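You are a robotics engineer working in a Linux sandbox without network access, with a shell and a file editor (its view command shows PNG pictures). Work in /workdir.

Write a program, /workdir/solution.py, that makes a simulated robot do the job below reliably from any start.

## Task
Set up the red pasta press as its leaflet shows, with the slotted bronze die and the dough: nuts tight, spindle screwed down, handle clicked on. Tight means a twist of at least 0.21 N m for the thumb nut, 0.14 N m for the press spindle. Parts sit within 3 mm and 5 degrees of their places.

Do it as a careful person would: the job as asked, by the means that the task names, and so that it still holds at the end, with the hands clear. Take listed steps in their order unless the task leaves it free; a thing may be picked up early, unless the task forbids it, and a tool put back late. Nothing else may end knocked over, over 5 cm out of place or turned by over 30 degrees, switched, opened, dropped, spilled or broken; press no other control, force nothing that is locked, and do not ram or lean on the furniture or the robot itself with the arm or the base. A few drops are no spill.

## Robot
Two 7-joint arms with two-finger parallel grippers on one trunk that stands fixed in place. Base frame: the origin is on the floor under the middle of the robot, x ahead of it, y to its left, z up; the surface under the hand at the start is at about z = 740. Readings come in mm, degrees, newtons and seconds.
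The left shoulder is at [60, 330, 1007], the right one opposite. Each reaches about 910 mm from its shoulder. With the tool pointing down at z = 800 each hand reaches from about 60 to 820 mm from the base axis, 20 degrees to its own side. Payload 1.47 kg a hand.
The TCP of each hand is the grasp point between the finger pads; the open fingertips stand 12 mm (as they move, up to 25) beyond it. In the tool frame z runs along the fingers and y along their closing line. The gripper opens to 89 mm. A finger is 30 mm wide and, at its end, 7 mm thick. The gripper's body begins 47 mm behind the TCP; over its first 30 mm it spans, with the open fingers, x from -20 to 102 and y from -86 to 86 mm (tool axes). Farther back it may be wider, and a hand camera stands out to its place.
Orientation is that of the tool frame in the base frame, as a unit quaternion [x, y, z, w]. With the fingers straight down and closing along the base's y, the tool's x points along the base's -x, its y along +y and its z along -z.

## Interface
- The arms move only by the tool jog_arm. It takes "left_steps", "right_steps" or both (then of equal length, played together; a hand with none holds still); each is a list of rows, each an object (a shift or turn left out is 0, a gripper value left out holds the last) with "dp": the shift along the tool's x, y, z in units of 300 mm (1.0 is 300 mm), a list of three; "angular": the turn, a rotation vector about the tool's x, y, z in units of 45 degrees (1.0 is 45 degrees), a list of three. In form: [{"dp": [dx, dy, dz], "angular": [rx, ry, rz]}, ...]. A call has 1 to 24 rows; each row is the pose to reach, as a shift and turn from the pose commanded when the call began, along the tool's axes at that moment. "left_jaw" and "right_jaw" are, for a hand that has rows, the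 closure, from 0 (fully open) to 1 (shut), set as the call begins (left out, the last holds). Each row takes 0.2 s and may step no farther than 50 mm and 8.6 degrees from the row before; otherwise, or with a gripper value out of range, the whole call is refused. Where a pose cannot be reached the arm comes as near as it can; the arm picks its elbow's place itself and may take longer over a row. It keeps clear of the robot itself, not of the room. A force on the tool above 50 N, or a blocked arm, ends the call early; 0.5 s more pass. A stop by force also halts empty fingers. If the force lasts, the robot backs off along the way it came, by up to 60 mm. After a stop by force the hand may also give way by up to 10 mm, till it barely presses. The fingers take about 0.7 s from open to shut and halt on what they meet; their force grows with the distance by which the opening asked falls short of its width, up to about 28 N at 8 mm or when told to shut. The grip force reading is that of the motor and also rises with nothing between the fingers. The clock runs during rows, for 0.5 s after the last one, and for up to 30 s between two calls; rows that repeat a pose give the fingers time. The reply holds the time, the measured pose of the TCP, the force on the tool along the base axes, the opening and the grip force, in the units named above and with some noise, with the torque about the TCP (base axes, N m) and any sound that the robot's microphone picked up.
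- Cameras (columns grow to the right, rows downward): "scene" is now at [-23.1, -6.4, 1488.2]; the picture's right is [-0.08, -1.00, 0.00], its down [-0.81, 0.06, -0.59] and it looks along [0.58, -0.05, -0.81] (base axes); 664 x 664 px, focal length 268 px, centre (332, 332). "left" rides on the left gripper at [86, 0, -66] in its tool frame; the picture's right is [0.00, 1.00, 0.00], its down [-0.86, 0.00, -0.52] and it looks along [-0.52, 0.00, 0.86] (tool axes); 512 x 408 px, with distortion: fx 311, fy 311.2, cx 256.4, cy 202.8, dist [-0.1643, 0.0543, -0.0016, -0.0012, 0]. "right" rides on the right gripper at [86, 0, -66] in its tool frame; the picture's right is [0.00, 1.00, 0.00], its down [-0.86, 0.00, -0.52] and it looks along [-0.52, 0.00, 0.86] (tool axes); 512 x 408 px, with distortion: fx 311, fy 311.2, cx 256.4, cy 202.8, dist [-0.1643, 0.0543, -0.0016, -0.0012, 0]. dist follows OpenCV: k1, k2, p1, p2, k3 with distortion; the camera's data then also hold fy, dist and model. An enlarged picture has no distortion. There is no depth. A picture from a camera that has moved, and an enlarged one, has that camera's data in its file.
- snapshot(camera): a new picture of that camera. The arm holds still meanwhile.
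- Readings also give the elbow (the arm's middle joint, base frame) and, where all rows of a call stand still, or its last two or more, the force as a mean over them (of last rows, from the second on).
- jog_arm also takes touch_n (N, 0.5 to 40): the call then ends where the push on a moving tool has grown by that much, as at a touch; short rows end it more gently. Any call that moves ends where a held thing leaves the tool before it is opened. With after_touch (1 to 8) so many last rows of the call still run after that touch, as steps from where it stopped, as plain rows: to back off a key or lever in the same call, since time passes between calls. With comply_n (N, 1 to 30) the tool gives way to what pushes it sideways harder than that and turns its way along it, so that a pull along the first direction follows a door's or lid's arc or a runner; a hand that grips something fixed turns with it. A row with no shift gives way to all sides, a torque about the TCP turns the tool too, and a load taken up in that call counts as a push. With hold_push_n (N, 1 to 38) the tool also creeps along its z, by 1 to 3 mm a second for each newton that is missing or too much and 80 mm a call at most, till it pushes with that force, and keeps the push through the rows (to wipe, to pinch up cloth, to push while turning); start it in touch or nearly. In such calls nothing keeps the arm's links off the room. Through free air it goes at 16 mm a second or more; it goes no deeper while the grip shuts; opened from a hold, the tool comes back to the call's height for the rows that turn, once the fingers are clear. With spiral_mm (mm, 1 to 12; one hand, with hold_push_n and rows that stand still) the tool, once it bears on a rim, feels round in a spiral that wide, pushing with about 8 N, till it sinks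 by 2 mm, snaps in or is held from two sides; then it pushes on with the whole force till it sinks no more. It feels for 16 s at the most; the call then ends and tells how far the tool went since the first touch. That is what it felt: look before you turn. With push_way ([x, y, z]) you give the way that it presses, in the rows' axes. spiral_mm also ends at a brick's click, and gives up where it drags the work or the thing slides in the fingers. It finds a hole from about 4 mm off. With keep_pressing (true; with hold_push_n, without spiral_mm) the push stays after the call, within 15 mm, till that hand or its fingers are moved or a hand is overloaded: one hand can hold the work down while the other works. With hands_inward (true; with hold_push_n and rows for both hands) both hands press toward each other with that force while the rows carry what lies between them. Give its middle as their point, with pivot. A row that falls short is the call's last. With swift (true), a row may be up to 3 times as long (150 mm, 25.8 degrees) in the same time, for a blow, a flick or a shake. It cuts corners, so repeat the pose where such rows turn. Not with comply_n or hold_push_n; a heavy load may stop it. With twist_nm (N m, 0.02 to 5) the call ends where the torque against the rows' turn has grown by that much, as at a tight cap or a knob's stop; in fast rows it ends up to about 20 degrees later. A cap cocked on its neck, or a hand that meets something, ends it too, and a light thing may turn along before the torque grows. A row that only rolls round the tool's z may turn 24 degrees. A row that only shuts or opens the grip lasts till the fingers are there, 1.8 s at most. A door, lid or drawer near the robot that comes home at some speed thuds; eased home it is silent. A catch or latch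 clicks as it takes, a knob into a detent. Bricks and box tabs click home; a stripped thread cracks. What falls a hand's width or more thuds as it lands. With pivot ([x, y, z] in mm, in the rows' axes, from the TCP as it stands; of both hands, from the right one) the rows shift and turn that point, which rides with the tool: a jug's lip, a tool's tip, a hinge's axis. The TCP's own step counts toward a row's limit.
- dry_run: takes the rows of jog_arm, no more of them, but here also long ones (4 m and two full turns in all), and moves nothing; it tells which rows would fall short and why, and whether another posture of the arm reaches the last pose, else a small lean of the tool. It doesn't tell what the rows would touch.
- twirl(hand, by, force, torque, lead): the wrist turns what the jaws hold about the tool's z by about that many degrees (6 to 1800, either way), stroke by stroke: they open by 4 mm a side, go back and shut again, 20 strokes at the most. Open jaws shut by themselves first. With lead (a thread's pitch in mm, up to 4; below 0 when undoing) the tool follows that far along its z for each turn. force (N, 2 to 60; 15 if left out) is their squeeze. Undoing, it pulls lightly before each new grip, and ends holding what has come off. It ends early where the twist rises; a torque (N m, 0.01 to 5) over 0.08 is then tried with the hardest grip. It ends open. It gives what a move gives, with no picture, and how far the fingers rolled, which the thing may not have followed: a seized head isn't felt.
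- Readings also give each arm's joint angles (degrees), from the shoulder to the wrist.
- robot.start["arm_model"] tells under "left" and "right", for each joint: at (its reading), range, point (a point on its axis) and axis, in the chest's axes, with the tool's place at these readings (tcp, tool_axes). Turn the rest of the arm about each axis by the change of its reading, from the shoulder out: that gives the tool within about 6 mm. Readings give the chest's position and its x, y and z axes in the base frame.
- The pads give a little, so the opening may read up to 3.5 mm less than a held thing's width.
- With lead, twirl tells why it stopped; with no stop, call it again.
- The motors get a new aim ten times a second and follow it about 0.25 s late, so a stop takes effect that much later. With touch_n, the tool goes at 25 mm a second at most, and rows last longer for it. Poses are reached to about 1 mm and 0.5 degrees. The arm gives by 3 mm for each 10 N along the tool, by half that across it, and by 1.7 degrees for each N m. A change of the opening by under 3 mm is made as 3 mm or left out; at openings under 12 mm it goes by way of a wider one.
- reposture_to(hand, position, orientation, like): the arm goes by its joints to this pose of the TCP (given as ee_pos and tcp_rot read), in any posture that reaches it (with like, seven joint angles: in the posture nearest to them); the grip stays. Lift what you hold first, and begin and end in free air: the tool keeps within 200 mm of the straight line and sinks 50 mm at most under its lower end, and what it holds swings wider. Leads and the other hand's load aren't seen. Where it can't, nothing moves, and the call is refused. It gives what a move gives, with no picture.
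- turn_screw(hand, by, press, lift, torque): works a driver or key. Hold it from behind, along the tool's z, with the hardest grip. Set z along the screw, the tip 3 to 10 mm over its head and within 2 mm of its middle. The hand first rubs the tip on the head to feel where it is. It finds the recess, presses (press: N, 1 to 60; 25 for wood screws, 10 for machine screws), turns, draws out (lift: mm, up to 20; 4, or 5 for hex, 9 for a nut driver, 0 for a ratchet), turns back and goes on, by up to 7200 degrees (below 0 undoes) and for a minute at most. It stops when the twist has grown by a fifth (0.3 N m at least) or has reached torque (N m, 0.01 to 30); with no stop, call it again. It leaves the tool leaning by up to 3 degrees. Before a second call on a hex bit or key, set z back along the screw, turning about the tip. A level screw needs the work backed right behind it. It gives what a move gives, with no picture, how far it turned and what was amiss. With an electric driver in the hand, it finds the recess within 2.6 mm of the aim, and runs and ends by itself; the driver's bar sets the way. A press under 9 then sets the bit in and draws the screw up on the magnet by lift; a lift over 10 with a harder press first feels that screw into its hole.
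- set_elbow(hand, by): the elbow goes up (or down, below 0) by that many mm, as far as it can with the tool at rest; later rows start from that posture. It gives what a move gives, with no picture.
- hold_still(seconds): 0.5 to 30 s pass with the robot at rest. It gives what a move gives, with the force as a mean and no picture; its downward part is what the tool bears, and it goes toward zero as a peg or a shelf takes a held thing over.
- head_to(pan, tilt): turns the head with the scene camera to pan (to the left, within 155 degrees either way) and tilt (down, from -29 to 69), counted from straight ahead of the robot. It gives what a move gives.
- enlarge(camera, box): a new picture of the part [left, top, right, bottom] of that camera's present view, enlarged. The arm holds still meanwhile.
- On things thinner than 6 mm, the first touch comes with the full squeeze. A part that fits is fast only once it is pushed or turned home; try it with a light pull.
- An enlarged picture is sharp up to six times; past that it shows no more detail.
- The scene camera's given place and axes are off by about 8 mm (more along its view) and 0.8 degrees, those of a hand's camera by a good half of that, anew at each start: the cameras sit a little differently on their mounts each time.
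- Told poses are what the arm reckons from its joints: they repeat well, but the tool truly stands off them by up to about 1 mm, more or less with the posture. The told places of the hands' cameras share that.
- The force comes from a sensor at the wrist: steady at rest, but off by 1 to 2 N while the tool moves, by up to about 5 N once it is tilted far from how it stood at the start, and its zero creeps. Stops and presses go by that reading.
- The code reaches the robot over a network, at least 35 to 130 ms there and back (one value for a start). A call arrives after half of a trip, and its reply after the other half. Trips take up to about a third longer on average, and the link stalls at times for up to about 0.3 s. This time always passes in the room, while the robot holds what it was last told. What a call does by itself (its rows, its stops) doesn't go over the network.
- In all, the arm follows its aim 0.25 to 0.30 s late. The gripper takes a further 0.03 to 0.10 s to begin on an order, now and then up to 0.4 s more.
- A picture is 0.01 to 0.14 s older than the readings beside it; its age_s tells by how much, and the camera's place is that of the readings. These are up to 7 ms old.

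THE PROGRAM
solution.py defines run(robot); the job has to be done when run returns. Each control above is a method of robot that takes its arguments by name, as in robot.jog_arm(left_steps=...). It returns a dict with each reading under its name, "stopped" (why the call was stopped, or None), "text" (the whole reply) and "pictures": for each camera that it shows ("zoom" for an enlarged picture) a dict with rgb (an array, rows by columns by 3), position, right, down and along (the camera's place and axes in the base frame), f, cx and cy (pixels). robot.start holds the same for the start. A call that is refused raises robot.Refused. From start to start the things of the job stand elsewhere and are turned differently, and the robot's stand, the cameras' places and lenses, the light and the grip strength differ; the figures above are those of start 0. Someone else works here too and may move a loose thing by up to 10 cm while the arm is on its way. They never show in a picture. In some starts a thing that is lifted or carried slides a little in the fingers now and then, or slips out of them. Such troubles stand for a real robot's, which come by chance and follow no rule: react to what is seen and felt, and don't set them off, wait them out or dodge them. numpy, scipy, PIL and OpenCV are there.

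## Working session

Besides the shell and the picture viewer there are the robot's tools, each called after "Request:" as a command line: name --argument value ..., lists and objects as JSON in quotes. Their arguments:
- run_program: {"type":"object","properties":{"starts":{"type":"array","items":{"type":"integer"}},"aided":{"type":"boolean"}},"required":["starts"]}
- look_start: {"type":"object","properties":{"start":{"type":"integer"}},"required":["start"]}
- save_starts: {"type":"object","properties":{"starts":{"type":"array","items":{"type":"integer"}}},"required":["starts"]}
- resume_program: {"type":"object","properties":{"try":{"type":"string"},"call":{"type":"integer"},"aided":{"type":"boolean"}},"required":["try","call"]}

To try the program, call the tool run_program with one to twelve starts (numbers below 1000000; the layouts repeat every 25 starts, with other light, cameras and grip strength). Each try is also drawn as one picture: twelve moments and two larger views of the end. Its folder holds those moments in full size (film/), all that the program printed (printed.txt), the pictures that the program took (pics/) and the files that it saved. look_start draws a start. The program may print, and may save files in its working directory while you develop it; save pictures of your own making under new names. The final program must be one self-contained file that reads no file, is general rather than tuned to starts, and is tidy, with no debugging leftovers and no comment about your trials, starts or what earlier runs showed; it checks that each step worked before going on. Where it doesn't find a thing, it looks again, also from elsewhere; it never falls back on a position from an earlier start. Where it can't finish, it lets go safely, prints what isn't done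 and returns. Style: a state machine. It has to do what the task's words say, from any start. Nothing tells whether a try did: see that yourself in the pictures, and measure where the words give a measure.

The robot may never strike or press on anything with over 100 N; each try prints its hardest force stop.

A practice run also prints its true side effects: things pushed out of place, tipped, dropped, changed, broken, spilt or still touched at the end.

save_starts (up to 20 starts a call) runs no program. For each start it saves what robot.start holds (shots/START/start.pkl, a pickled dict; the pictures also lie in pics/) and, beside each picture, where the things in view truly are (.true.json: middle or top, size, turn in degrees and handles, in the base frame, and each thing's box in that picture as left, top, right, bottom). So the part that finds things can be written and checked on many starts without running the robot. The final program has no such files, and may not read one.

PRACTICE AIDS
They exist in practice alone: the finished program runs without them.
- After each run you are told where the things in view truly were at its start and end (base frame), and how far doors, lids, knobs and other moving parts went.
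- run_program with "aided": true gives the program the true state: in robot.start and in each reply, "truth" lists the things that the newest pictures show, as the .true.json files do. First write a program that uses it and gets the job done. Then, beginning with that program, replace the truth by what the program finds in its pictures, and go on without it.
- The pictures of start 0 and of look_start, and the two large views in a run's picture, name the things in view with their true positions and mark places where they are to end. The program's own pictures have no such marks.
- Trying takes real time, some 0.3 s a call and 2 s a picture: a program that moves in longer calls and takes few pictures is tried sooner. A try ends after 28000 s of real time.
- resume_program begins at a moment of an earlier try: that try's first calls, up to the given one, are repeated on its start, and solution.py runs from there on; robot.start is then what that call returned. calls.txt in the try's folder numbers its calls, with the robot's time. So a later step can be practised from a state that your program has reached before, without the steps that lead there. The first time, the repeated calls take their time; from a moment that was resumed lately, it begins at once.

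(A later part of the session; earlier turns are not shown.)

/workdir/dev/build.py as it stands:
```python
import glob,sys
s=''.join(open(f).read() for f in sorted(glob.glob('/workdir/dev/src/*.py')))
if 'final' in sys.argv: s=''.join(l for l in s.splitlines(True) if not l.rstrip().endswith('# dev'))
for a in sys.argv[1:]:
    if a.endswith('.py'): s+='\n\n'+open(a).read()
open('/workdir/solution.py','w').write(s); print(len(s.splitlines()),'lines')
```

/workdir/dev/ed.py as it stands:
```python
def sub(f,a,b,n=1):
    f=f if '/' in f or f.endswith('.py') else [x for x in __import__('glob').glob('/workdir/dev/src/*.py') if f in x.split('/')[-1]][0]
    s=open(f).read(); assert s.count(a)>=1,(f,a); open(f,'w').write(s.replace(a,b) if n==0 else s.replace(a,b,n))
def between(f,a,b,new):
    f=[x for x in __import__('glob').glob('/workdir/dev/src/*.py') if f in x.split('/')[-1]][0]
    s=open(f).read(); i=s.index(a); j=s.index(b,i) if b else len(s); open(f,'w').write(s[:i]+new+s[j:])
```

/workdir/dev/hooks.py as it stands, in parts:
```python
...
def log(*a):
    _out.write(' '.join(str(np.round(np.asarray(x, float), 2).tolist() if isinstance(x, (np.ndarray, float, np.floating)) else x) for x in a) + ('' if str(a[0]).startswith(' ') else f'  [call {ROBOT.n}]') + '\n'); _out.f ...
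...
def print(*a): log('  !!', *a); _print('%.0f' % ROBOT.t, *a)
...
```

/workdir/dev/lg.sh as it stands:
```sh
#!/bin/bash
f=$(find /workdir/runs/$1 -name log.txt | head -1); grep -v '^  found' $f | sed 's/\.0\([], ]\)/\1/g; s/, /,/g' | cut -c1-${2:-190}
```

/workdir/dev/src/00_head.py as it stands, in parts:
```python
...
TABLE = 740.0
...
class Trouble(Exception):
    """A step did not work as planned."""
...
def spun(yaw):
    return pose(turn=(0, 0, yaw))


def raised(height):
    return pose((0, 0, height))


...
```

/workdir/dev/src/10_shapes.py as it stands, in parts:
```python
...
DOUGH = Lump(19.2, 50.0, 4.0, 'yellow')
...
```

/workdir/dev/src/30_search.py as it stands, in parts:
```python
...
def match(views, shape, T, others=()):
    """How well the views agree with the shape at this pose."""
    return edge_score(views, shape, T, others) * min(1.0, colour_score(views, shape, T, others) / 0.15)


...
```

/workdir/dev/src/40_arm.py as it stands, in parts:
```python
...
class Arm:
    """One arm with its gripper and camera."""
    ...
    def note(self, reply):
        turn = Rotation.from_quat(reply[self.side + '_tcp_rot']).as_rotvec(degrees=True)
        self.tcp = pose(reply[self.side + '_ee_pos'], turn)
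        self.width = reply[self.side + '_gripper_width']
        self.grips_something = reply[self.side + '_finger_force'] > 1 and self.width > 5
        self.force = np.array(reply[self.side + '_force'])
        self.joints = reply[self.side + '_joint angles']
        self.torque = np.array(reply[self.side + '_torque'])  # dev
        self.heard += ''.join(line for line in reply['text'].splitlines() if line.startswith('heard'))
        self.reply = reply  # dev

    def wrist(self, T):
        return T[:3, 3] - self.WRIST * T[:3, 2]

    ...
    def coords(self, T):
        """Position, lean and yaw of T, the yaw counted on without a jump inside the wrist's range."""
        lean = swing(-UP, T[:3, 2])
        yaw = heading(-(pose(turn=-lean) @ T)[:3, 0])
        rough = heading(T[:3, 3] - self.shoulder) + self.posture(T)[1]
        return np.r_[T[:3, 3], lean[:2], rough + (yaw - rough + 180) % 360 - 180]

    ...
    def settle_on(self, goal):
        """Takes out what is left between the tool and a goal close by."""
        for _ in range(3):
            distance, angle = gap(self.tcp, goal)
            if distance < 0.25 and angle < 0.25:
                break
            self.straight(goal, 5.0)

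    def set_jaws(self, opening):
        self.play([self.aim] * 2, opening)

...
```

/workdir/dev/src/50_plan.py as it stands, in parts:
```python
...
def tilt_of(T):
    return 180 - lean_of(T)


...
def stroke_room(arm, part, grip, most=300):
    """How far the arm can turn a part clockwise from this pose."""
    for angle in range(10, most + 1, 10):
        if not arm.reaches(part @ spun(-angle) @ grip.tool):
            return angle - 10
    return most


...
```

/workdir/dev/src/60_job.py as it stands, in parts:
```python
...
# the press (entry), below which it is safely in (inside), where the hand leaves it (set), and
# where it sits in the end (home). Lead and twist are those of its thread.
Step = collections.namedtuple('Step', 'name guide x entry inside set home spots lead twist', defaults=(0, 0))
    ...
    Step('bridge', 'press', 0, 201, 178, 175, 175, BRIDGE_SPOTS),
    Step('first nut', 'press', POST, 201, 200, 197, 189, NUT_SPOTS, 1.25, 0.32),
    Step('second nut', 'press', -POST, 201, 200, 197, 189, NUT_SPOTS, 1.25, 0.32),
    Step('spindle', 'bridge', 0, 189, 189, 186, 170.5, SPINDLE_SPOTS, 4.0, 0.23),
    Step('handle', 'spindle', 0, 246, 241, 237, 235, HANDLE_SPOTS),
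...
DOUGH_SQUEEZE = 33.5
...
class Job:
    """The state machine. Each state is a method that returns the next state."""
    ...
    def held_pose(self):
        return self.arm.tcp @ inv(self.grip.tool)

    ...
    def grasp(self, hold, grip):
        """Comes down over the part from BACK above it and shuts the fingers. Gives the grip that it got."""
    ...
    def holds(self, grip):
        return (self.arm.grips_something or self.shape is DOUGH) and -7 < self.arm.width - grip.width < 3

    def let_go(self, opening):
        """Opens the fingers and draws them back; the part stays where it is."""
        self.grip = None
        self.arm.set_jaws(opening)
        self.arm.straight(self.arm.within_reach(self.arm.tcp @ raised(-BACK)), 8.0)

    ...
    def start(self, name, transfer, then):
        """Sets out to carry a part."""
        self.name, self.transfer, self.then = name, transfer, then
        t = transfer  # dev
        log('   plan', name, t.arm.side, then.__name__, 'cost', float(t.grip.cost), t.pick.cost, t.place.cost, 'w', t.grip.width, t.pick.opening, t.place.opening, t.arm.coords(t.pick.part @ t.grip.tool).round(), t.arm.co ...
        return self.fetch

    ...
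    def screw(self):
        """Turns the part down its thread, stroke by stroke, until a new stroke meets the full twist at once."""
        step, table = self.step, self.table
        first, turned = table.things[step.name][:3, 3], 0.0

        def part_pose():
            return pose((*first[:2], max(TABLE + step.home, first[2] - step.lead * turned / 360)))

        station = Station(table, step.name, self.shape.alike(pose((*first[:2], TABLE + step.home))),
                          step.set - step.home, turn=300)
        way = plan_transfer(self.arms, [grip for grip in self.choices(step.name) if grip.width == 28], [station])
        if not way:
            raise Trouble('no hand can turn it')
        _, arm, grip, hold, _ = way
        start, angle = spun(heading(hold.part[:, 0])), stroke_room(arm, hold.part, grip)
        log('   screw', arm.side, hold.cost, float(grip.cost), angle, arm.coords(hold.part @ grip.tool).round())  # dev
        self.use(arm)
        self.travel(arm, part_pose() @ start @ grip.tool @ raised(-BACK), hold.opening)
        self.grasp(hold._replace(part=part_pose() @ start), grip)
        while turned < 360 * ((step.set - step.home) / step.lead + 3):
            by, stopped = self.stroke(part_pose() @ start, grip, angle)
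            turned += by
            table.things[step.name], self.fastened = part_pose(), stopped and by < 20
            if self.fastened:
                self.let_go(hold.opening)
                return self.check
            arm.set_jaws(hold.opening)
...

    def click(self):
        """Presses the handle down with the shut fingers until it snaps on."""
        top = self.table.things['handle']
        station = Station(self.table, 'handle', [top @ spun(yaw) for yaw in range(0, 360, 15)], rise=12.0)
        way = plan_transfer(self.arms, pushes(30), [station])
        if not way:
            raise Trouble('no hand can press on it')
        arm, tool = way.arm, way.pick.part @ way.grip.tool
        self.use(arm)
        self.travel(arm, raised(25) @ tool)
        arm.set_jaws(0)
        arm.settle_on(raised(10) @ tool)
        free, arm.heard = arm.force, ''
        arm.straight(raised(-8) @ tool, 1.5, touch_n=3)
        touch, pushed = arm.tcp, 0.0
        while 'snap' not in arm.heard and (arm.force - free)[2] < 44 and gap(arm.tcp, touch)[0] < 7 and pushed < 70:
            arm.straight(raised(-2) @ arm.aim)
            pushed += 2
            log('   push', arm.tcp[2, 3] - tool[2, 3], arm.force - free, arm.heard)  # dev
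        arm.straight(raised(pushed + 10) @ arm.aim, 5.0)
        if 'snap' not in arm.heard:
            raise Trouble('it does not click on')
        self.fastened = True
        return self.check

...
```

View /tmp/m.png

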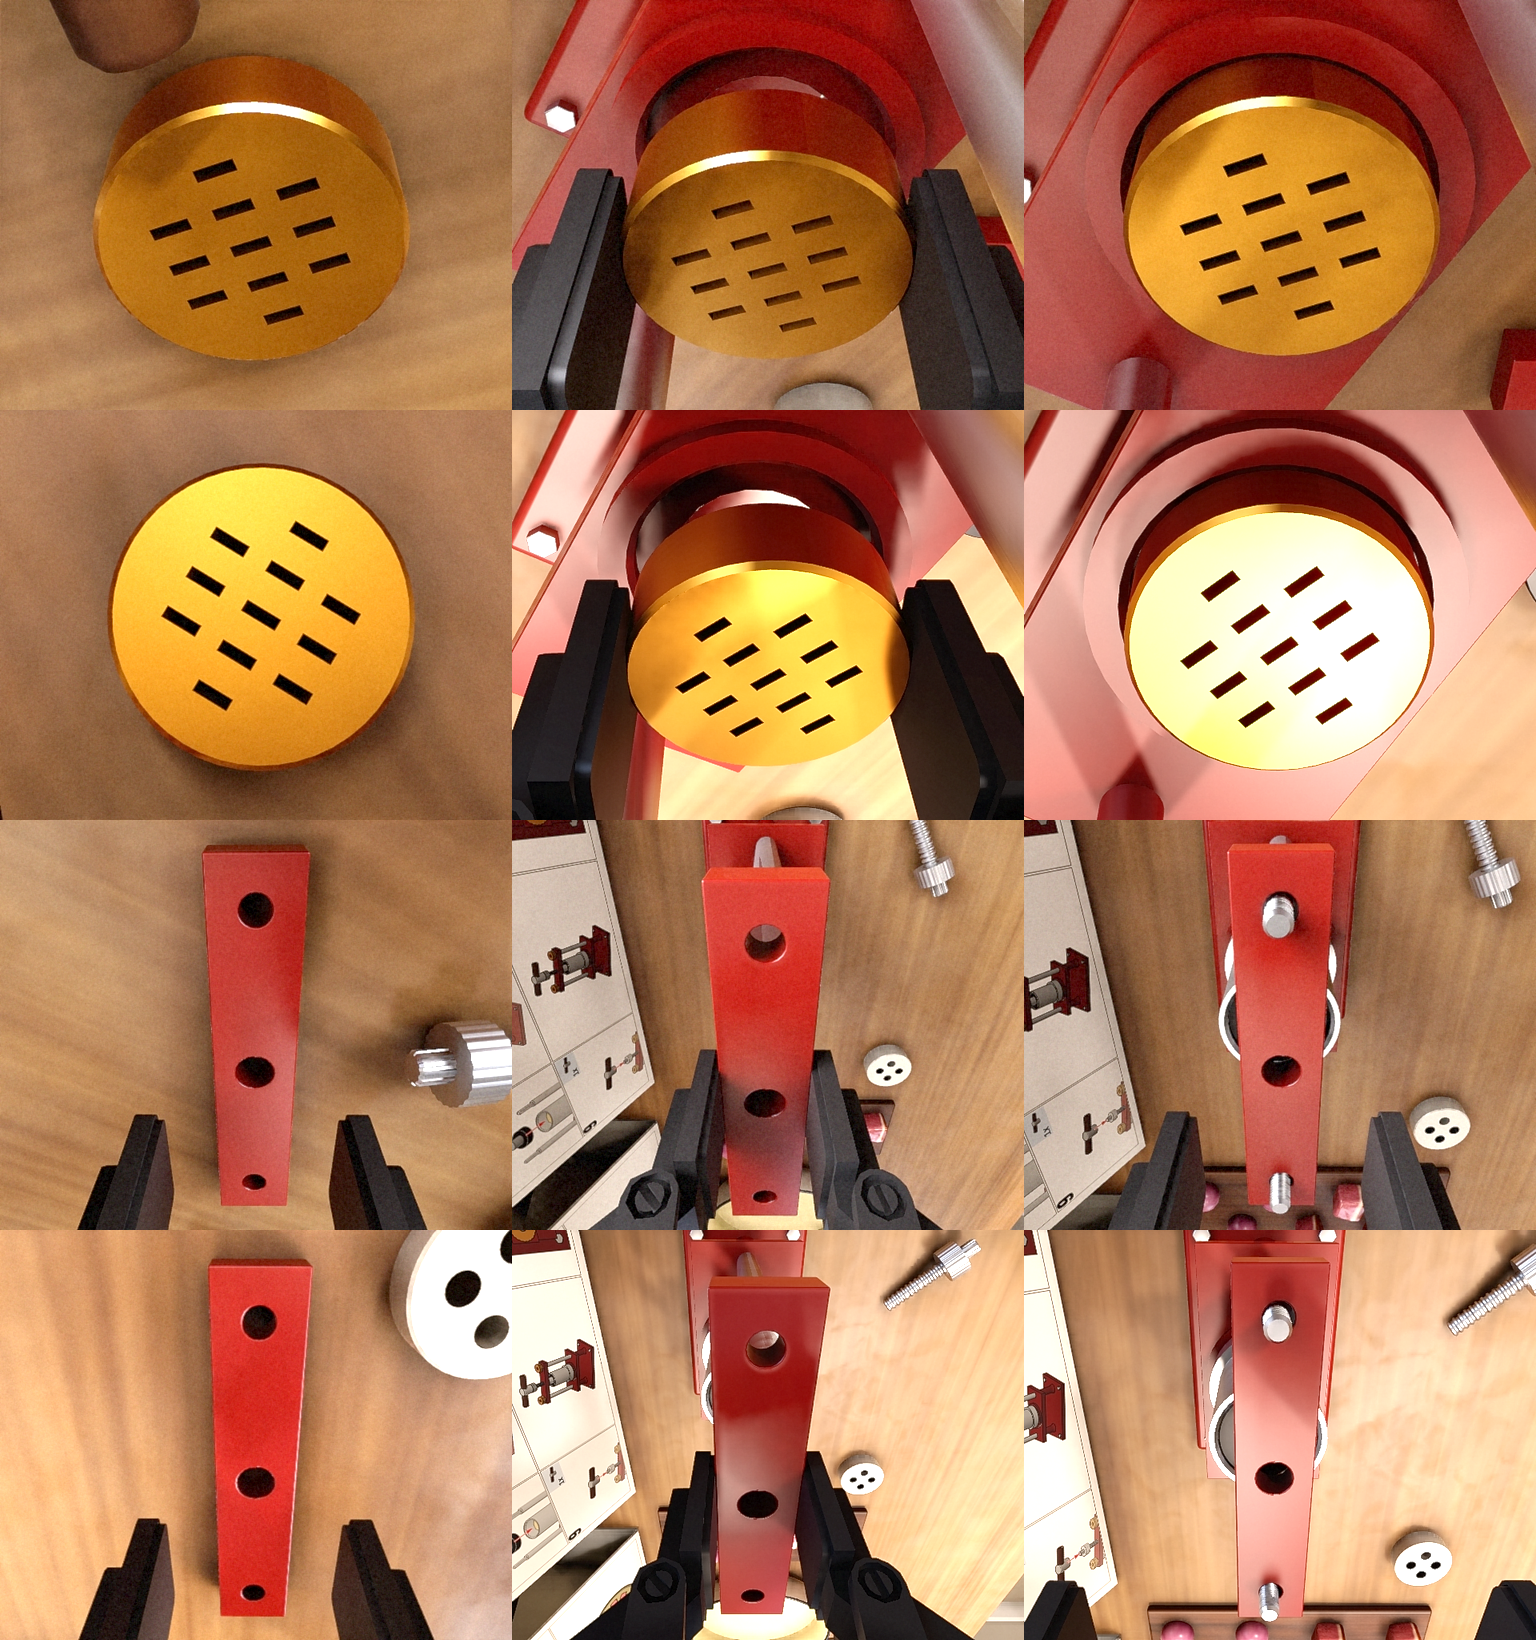

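```bash
cd /workdir/dev; ./lg.sh 030_start27 150 | sed -n '/seat first nut/,/choose spindle/p' | grep "stroke\|screw\|pull\|grasp" | sed 's/   stroke//' | head -70
```

```text
 90.2 False 196.7 [-1.2,0.7,0.8] [-0.01,-0.21,0] -> [2.4,-0.5,0] [0.06,-0.13,0.02] 
   pull -0.5 [4,-1.1,-2.6]
   pull -0.5 [4.9,-1.7,-7.2]
1637.6 screw first nut  [call 192]
   screw left 0 0 300 [639,145,956,-0,-0,310]
   grasp 1.11 w 27.2 27.8 [0.3,1.3,0.9]
 300.11 False 197 [0.3,1.3,0.9] [-0.02,-0.13,0.01] -> [-1.6,-0.1,-1.3] [-0.08,-0.19,-0.02] 
 300.33 False 195.96 [0.1,0.9,1.1] [-0.01,-0.14,-0.02] -> [-1.2,0.4,0.7] [0.01,-0.18,-0.04] 
 299.71 False 194.92 [0.7,1.4,0.7] [-0.03,-0.18,-0.01] -> [2.6,0.2,2.8] [0.02,-0.2,0] 
 300.44 False 193.87 [0.8,1,0.9] [0.01,-0.15,-0.01] -> [2.9,0,2.5] [0.05,-0.15,0.02] 
 299.96 False 192.83 [-1.9,1.4,1.6] [0.04,-0.13,-0.02] -> [-3.9,1.4,0.9] [-0.01,-0.16,0.01] 
 300.33 False 191.79 [0.7,1,0.7] [0,-0.15,0] -> [5.4,-0.5,1.6] [0.11,-0.13,0.02] 
 274.82 True 190.75 [-1.9,-0.5,0.9] [-0.07,-0.08,-0.02] -> [-0.6,-0.4,0.9] [0.19,0.03,-0.09] 
 6.15 True 189.79 [0.7,1,0.5] [-0.11,-0.05,0] -> [0.3,0.8,0.5] [0.01,0.04,-0.13] 
   grasp 0.41 w 28 28 [-0.1,-2.2,0.9]
 34.22 True 196.75 [0.2,-0.3,0.6] [0.03,0.04,0] -> [0.5,-0.4,-0.1] [0.08,0.07,0.09] 
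   pull 0.08 [0.5,0.3,-4.7]
   pull 0.14 [0.9,1.2,-12.4]
1924.9 screw second nut  [call 310]
   screw left 0 0 300 [639,35,956,-0,-0,300]
   grasp 0.84 w 27.2 28.5 [1.8,1.1,1]
 299.74 False 197 [1.8,1.1,1] [0.01,-0.12,0] -> [0.2,1.3,3.4] [0.01,-0.1,-0.01] 
 300.34 False 195.96 [2.5,-0.2,0.8] [-0.07,-0.13,-0.01] -> [3.7,-0.3,0.8] [0.09,-0.09,0.03] 
 300.11 False 194.92 [1.3,0.7,1.1] [0,-0.14,0] -> [-0.4,0.6,0.9] [0.02,-0.06,0.01] 
 300.64 False 193.87 [1.9,0.7,0.9] [0.04,-0.12,0.01] -> [3.3,-0.6,0.8] [0.02,-0.16,-0.01] 
 299.59 False 192.83 [1.4,0.7,1] [0.01,-0.15,0.01] -> [2.6,0.2,1.9] [0.05,-0.25,0.03] 
 299.4 False 191.79 [1.2,0.5,1] [0,-0.1,0] -> [3,-0.2,0.7] [0.06,-0.13,0.01] 
 300.6 False 190.75 [0.7,0.9,0.7] [0.06,-0.16,0] -> [4,0.1,2.3] [0.06,-0.13,0.03] 
 46.26 True 189.71 [-0.6,-0.5,1.1] [0.06,-0.04,0] -> [1.4,-1.5,0.7] [0.06,-0.22,-0.21] 
 262.29 True 189.55 [2.7,0.2,0.8] [0.06,-0.11,0.11] -> [-0.7,0.1,0.4] [-0.06,-0.11,-0.05] 
 20.66 True 189 [1.7,0.2,0.7] [0.14,-0.34,-0.02] -> [2.4,-0.7,0.6] [0.03,-0.12,-0.15] 
 20.18 True 189 [1.9,0.4,0.9] [-0.05,0.12,0.1] -> [2.5,-0.6,0.8] [0.09,-0.15,-0.08] 
 22.2 True 189 [2.6,-0.1,0.9] [0.04,-0.28,0.09] -> [3,-0.7,0.7] [0.02,-0.11,-0.03] 
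 21.72 True 189 [1.4,0.9,1.4] [0.15,-0.19,-0.03] -> [2.1,-0.3,0.8] [0.06,-0.14,-0.02] 
 21.33 True 189 [1.6,-0.6,1.3] [0.06,0,0] -> [1,-1.4,0.9] [-0.05,-0.19,-0.08] 
 23.99 True 189 [-1.3,-0.6,0.9] [-0.05,0.15,0.06] -> [1.5,-1.5,0.8] [0.01,-0.06,-0.04] 
 300.03 False 189 [0.6,-0.1,0.7] [0.07,-0.27,0.12] -> [-1.4,1.2,1.3] [-0.07,0.04,0.2] 
 22.94 True 189 [1.8,-0.8,0.6] [0.14,-0.3,-0.06] -> [2.5,-1,0.7] [0.01,-0.19,-0.06] 
 24 True 189 [2.8,-0.3,0.6] [0.03,-0.24,0.09] -> [2.5,-1.2,0.7] [0.02,-0.12,-0.04] 
 299.81 False 189 [2.6,-1.4,0.8] [0.01,-0.17,0.17] -> [2.1,-1.3,0.6] [0.22,-0.18,0.25] 
 25.48 True 189 [-0.1,0.6,1.2] [0.01,0.1,0.04] -> [3,-0.9,0.4] [0.08,-0.05,-0.02] 
 1.18 True 189 [0.3,0.9,1.8] [0.08,-0.12,-0.04] -> [-0.2,1.5,1.7] [0.06,-0.05,-0.12] 
   grasp 0.81 w 27.6 28.2 [-0.3,-1.8,0.1]
 89.41 False 177.95 [-1.2,-0.2,-0.7] [0.02,-0.1,-0.11] -> [-0.5,-0.6,-1.4] [0.21,-0.06,0.12] 
   pull -6.74 [0.5,-0.9,-0.5]
   pull -3.64 [0.4,-1.1,-0.8]
 89.94 False 177.7 [-0.8,-0.3,-0.9] [0.05,-0.06,-0.05] -> [-0.7,-0.3,-1.7] [0.28,-0.06,0.15] 
   pull -6.92 [0.8,0.6,-1.7]
   pull -3.77 [0.6,-0.5,-0.2]
 89.82 False 177.91 [-0.7,-0.3,-0.6] [0.01,-0.04,-0.06] -> [-0.1,-2.1,-1.8] [0.13,-0.02,0.09] 
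   pull -6.85 [0.9,-1.6,-0.4]
   pull -4.05 [0.6,-1.1,-0.5]
 89.98 False 185.66 [-0.5,0.8,0.3] [0.11,-0.09,-0.06] -> [-0.1,1.6,-0.6] [0.46,-0.08,0.2] 
   pull -0.78 [1,2.1,-2]
   pull 3.26 [0.3,-1.5,-0.8]
 89.96 False 177.85 [0.2,-1,-1.1] [0.03,-0.14,-0.07] -> [-0.2,-1.6,-1.6] [0.19,-0.04,0.12] 
   pull -6.39 [0.7,-1.1,-1.1]
   pull -4.29 [0.7,-1.3,-1]
 90.41 False 186.71 [-0.3,0,0] [0.12,-0.15,-0.06] -> [0,0.8,2] [0.33,-0.14,0.16] 
   pull 2.09 [0.6,-1.4,-1]
   pull 5.09 [0.7,-1.5,-0.8]
 89.95 False 187.66 [-0.4,-0.2,3.1] [0.17,-0.17,-0.07] -> [-0.6,-3.1,-1.6] [0.18,-0.05,0.15] 
   pull 0.62 [0.4,-1.7,-0.3]
   pull 3.12 [0.7,-1.7,-0.2]
 89.51 False 187.82 [-0.8,-0.3,0.3] [0.07,-0.14,-0.08] -> [0,-0.4,0.4] [0.3,-0.05,0.12] 
   pull 3.22 [0.8,-1,-0.9]
   pull 5.54 [0.9,-1,-1]
 89.83 False 177.93 [-0.6,-0.8,-0.8] [0.03,-0.07,-0.07] -> [-0.3,-2,-1.8] [0.23,-0.08,0.15] 
   pull -6.7 [0.5,-1.6,-0.7]
   pull -4.1 [0.5,-1.5,-0.8]
```

```bash
cd /workdir/dev; python3 - <<'E'
import glob,re
for f in sorted(glob.glob('/workdir/runs/02[5-8]*/log.txt')):
    out=[];cur=None
    for l in open(f):
        m=re.match(r'[\d.]+ screw (.*?) +\[call',l)
        if m: cur=[m.group(1).split()[0][:3]]; out.append(cur)
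        elif re.match(r'[\d.]+ ',l): cur=None
        elif cur and l.startswith('   stroke'):
            a=l.split(); v=re.findall(r'\[([^\]]*)\]',l); tz=float(v[3].split(',')[2]); t0=float(v[1].split(',')[2])
            cur.append('.' if a[2]=='False' and abs(tz)<0.12 else f"{float(a[1]):.0f}{a[2][0]}({t0:.2f}>{tz:.2f})".replace('0.','.'))
    if out: print(f.split('/')[-2][4:],' | '.join(' '.join(c).replace('. ','.') for c in out))
E
```

```text
start2 fir .......123T(.02>-.28) | sec .......136T(-.01>-.30) | spi .....139T(.03>-.13)
start3 fir .......116T(.00>-.28) | sec .......126T(.00>-.26)
start5 fir .......104T(-.02>-.20) | sec .......110T(-.01>-.07) | spi .....171T(.01>-.25)
start8 fir .......105T(.02>-.12) | sec .......121T(.02>-.22) | spi 119F(-.01>.21) ....135T(.03>-.19)
start0 fir .......35T(.00>-.13) 6T(.00>-.19) | sec .......69T(.00>-.08) 10T(-.06>-.16) | spi ....277T(.00>-.25) 2T(.02>-.18)
start1 fir .......46T(-.01>-.18) 20T(.00>-.18) | sec ......300F(-.03>.12) 8T(-.01>-.03) | spi ....225T(-.01>-.26) 1T(-.01>-.24)
start10 fir .......62T(.01>-.31) 3T(.05>-.23) | sec .......91T(.00>-.10) 1T(-.15>-.18) | spi ....250T(.01>-.24) 1T(.01>-.21)
start12 fir .......59T(-.02>-.33) 2T(-.04>-.22) | sec .......40T(.03>-.24) 12T(.01>-.14) | spi ....155T(-.05>-.30) 2T(-.03>-.30)
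start4 fir ...............56T(-.01>-.26) 122T(.10>-.06) 1T(.01>.03) | sec .......59T(-.04>-.21) 1T(-.10>-.20) | spi .............13T(-.05>-.21)
start6 fir .......69T(-.02>-.27) 11T(-.09>-.19) | sec .......70T(.01>-.30) 12T(-.06>-.19) | spi ....149T(-.03>-.28) 1T(-.05>-.25)
start7 fir .......57T(.01>-.20) 1T(.08>.18) | sec .......38T(-.01>-.16) 8T(-.17>-.23) | spi ....223T(-.03>-.26) 1T(-.03>-.20)
start28 fir ......282T(.00>-.18) 14T(-.11>-.09) | sec ......289T(-.01>-.11) 20T(.07>-.10)
start29 fir ...............1T(-.03>-.11) | sec ......285T(.00>-.16) 15T(-.01>-.12) | spi ............12T(.04>-.23)
start32 fir ......267T(.00>-.11) 1T(.05>-.06) | sec ......275T(-.01>-.20) 6T(-.09>-.24) | spi ....165T(.00>-.27) 1T(-.02>-.24)
start34 fir ......284T(-.01>-.05) 14T(-.09>-.10) | sec ......283T(.02>-.17) 16T(.09>-.04) | spi ....154T(-.01>-.24) 2T(-.02>-.24)
start37 fir ......279T(.00>-.12) 9T(.03>-.18) | sec ......298T(.02>-.21) 120T(.12>-.10) 300F(.13>.22) 1T(.01>-.14) | spi ....145T(.01>-.26) 2T(-.01>-.24)
```

```bash
cd /workdir/dev; export OMP_NUM_THREADS=1; cat > /tmp/e.py <<'E'
from ed import *
sub('arm',"""        self.force = np.array(reply[self.side + '_force'])
""","""        self.force, self.torque = np.array(reply[self.side + '_force']), np.array(reply[self.side + '_torque'])
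""")
sub('arm',"""        self.torque = np.array(reply[self.side + '_torque'])  # dev
""","")
sub('arm','''    def wrist(self, T):''','''    def twist(self, T):
        """The torque on the tool about the vertical through T, in N m."""
        return (self.torque + np.cross((self.tcp - T)[:3, 3] / 1000, self.force))[2]

    def wrist(self, T):''')
sub('job',"1.25, 0.32)","1.25, 0.21)",0)
sub('job',"4.0, 0.23)","4.0, 0.14)")
sub('job',"Lead and twist are those of its thread.","A thread has a lead, and the twist at which it is tight.")
sub('job','''"""Turns the part down its thread, stroke by stroke, until a new stroke meets the full twist at once."""''','''"""Turns the part down its thread, stroke by stroke, and tightens it once it is snug."""''')
between('job',"        self.grasp(hold._replace(part=part_pose() @ start), grip)","    def click(self):",'''        free, snug = arm.twist(part_pose()), False
        self.grasp(hold._replace(part=part_pose() @ start), grip)
        while turned < 360 * ((step.set - step.home) / step.lead + 3):
            if snug:
                by, self.fastened = self.tighten(part_pose() @ start, grip, free)
                snug = False
            else:
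                by, snug = self.stroke(part_pose() @ start, grip, angle)
                snug = snug or arm.twist(part_pose()) - free > 0.7 * step.twist
            turned += by
            table.things[step.name] = part_pose()
            if self.fastened:
                self.let_go(hold.opening)
                return self.check
            arm.set_jaws(hold.opening)
            arm.play([part_pose() @ start @ spun(-a) @ grip.tool for a in np.linspace(by, 0, int(by / 7) + 2)])
            arm.settle_on(part_pose() @ start @ grip.tool)
            free = arm.twist(part_pose())
            arm.set_jaws(0)
            if not self.holds(grip):
                raise Trouble('it is gone from its thread')
        raise Trouble('it does not get tight')

    def stroke(self, part, grip, most):
        """One clockwise stroke that begins slowly. Gives the angle turned, and whether the twist ended it."""
        arm, step, before = self.arm, self.step, self.arm.coords(self.arm.tcp)[5]
        angles = np.r_[2, 4, 6, 8, 11, 15, np.arange(20, min(most, stroke_room(arm, part, grip)) + 1, 7)]
        sink = np.minimum(step.lead * angles / 360, part[2, 3] - TABLE - step.home)
        f0, t0 = arm.force, arm.torque  # dev
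        snug = arm.play([raised(-s) @ part @ spun(-a) @ grip.tool for a, s in zip(angles, sink)],
                        twist_nm=step.twist + 0.08)
        log('   stroke', before - arm.coords(arm.tcp)[5], snug, part[2, 3] - TABLE, f0, t0, '->', arm.force, arm.torque, arm.heard)  # dev
        return before - arm.coords(arm.tcp)[5], snug

    def tighten(self, part, grip, free):
        """Turns on in small steps until the twist at rest is ample. Gives the angle, and whether it is tight."""
        angle = twist = 0.0
        seen = []  # dev
        while angle < 40 and twist < self.step.twist + 0.06:
            angle += 1.5 if twist > 0.05 else 3
            self.arm.play([part @ spun(-angle) @ grip.tool])
            twist = max(twist, self.arm.twist(part) - free)
            seen.append(self.arm.twist(part) - free)  # dev
        log('   tighten', angle, free, np.array(seen), self.arm.heard)  # dev
        return angle, twist > self.step.twist

''')
E
PYTHONPATH=. python3 /tmp/e.py
cat > exp_slip.py <<'E'
_travel, _play = Job.travel, Arm.play
DROPPED, PLAN = set(), {}
def travel(self, arm, goal, opening=None):
    if not PLAN:
        rng = np.random.default_rng(int(abs(ROBOT.start['left_ee_pos'][0] * 1000)))
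        PLAN.update({n: rng.uniform(0.25, 0.95) for n in list(rng.choice(['first nut', 'second nut'], 1)) + list(rng.choice(['piston', 'spindle', 'handle', 'die', 'dough', 'barrel'], 2, replace=False))})
        log('  drops', PLAN)
    if self.grip is not None and arm is self.arm and self.name in PLAN and self.name not in DROPPED and self.then == self.seat:
        DROPPED.add(self.name)
        def play(poses, opening=None, **k):
            del arm.play
            arm.play(poses[:1 + int(PLAN[self.name] * len(poses))]); w = arm.width
            log('  DROP', self.name, self.held_pose()[:3, 3], tilt_of(self.held_pose()))
            arm.set_jaws(w + 10); arm.set_jaws(DOUGH_SQUEEZE if self.shape is DOUGH else 0)
            if self.shape is not DOUGH: raise Trouble('left the tool (hook)')
            arm.play(poses[int(PLAN[self.name] * len(poses)):])
        arm.play = play
    _travel(self, arm, goal, opening)
Job.travel = travel
E
python3 build.py hooks.py exp_slip.py; python3 t14.py 0 4 2>&1 | cut -c1-200
```

```text
1861 lines
== start 0
   plan spindle left put_down cost 0.0 0.96 0.34 w 28 44 44 [481.0, -188.0, 770.0, -4.0, -1.0, 109.0] [459.0, -15.0, 769.0, -3.0, -2.0, 120.0]
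   plan spindle left seat cost 1.25 2.45 3.0 w 28 44 44 [465.0, -26.0, 771.0, 31.0, 18.0, 120.0] [627.0, 47.0, 997.0, -22.0, -39.0, 150.0]
   17s survey clearance 48
== start 4
   plan die left seat cost 0.5 0.9 4.3 w 50 66 66 [676.0, 182.0, 771.0, 6.0, -5.0, 50.0] [691.0, -7.0, 845.0, -8.0, -0.0, 270.0]
   plan bridge right seat cost 1.0 1.14 1.92 w 28 44 44 [495.0, -66.0, 770.0, 1.0, -15.0, 184.0] [691.0, -16.0, 945.0, 15.0, 0.0, 270.0]
   plan spindle left put_down cost 0.0 0.44 0.3 w 28 44 44 [511.0, -171.0, 770.0, -4.0, -0.0, 93.0] [465.0, -9.0, 769.0, -2.0, -3.0, 150.0]
   plan spindle left seat cost 1.25 2.43 3.0 w 28 44 44 [476.0, -15.0, 771.0, 18.0, 31.0, 150.0] [677.0, -7.0, 997.0, -8.0, -44.0, 170.0]
   plan handle right seat cost 1.5 1.96 2.17 w 26 42 42 [734.0, -207.0, 799.0, 24.0, -5.0, 258.0] [691.0, -19.0, 1010.0, 25.0, 0.0, 270.0]
   14s survey clearance 52
```

```bash
cd /workdir/dev && ls && wc -l src/*.py && cat exp_slip.py && cat build.py && ls /workdir /workdir/runs | tail -40
```

```text
build.py
cal.pkl
cal19.pkl
cal19b.pkl
data.py
dv.py
ed.py
exp.py
exp_drop.py
exp_slip.py
hooks.py
kin.py
last.sh
lg.sh
lib0.py
mont.py
rec.py
src
stock0.pkl
stock1.pkl
stock10.pkl
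stock11.pkl
stock12.pkl
stock2.pkl
stock3.pkl
stock4.pkl
stock5.pkl
stock6.pkl
stock7.pkl
stock8.pkl
stock9.pkl
survey0.py
t1.py
t10.py
t11.py
t12.py
t13.py
t14.py
t15.py
t16.py
t17.py
t18.py
t19.py
t2.py
t20.py
t21.py
t22.py
t23.py
t24.py
t25.py
t26.py
t27.py
t28.py
t29.py
t3.py
t30.py
t31.py
t32.py
t33.py
t34.py
t4.py
t40.py
t41.py
t42.py
t43.py
t44.py
t45.py
t46.py
t47.py
t48.py
t5.py
t6.py
t7.py
t8.py
t9.py
vis0.py
  211 src/00_head.py
  181 src/10_shapes.py
  258 src/20_vision.py
  120 src/30_search.py
  165 src/40_arm.py
  121 src/45_table.py
  180 src/50_plan.py
  574 src/60_job.py
 1810 total
_travel, _play = Job.travel, Arm.play
DROPPED, PLAN = set(), {}
def travel(self, arm, goal, opening=None):
    if not PLAN:
        rng = np.random.default_rng(int(abs(ROBOT.start['left_ee_pos'][0] * 1000)))
        PLAN.update({n: rng.uniform(0.25, 0.95) for n in list(rng.choice(['first nut', 'second nut'], 1)) + list(rng.choice(['piston', 'spindle', 'handle', 'die', 'dough', 'barrel'], 2, replace=False))})
        log('  drops', PLAN)
    if self.grip is not None and arm is self.arm and self.name in PLAN and self.name not in DROPPED and self.then == self.seat:
        DROPPED.add(self.name)
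        def play(poses, opening=None, **k):
            del arm.play
            arm.play(poses[:1 + int(PLAN[self.name] * len(poses))]); w = arm.width
            log('  DROP', self.name, self.held_pose()[:3, 3], tilt_of(self.held_pose()))
            arm.set_jaws(w + 10); arm.set_jaws(DOUGH_SQUEEZE if self.shape is DOUGH else 0)
            if self.shape is not DOUGH: raise Trouble('left the tool (hook)')
            arm.play(poses[int(PLAN[self.name] * len(poses)):])
        arm.play = play
    _travel(self, arm, goal, opening)
Job.travel = travel
import glob,sys
s=''.join(open(f).read() for f in sorted(glob.glob('/workdir/dev/src/*.py')))
if 'final' in sys.argv: s=''.join(l for l in s.splitlines(True) if not l.rstrip().endswith('# dev'))
for a in sys.argv[1:]:
    if a.endswith('.py'): s+='\n\n'+open(a).read()
open('/workdir/solution.py','w').write(s); print(len(s.splitlines()),'lines')
017_start9
018_start0
018_start7
019_start0
019_start1
019_start2
019_start4
019_start5
019_start7
020_start0
021_start5
022_start5
024_start2
024_start3
025_start2
025_start3
025_start5
025_start8
026_start8
027_start0
027_start1
027_start10
027_start11
027_start12
027_start3
027_start4
027_start6
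027_start7
027_start9
028_start28
028_start29
028_start32
028_start34
028_start36
028_start37
029_start26
029_start27
029_start31
029_start35
030_start27
```

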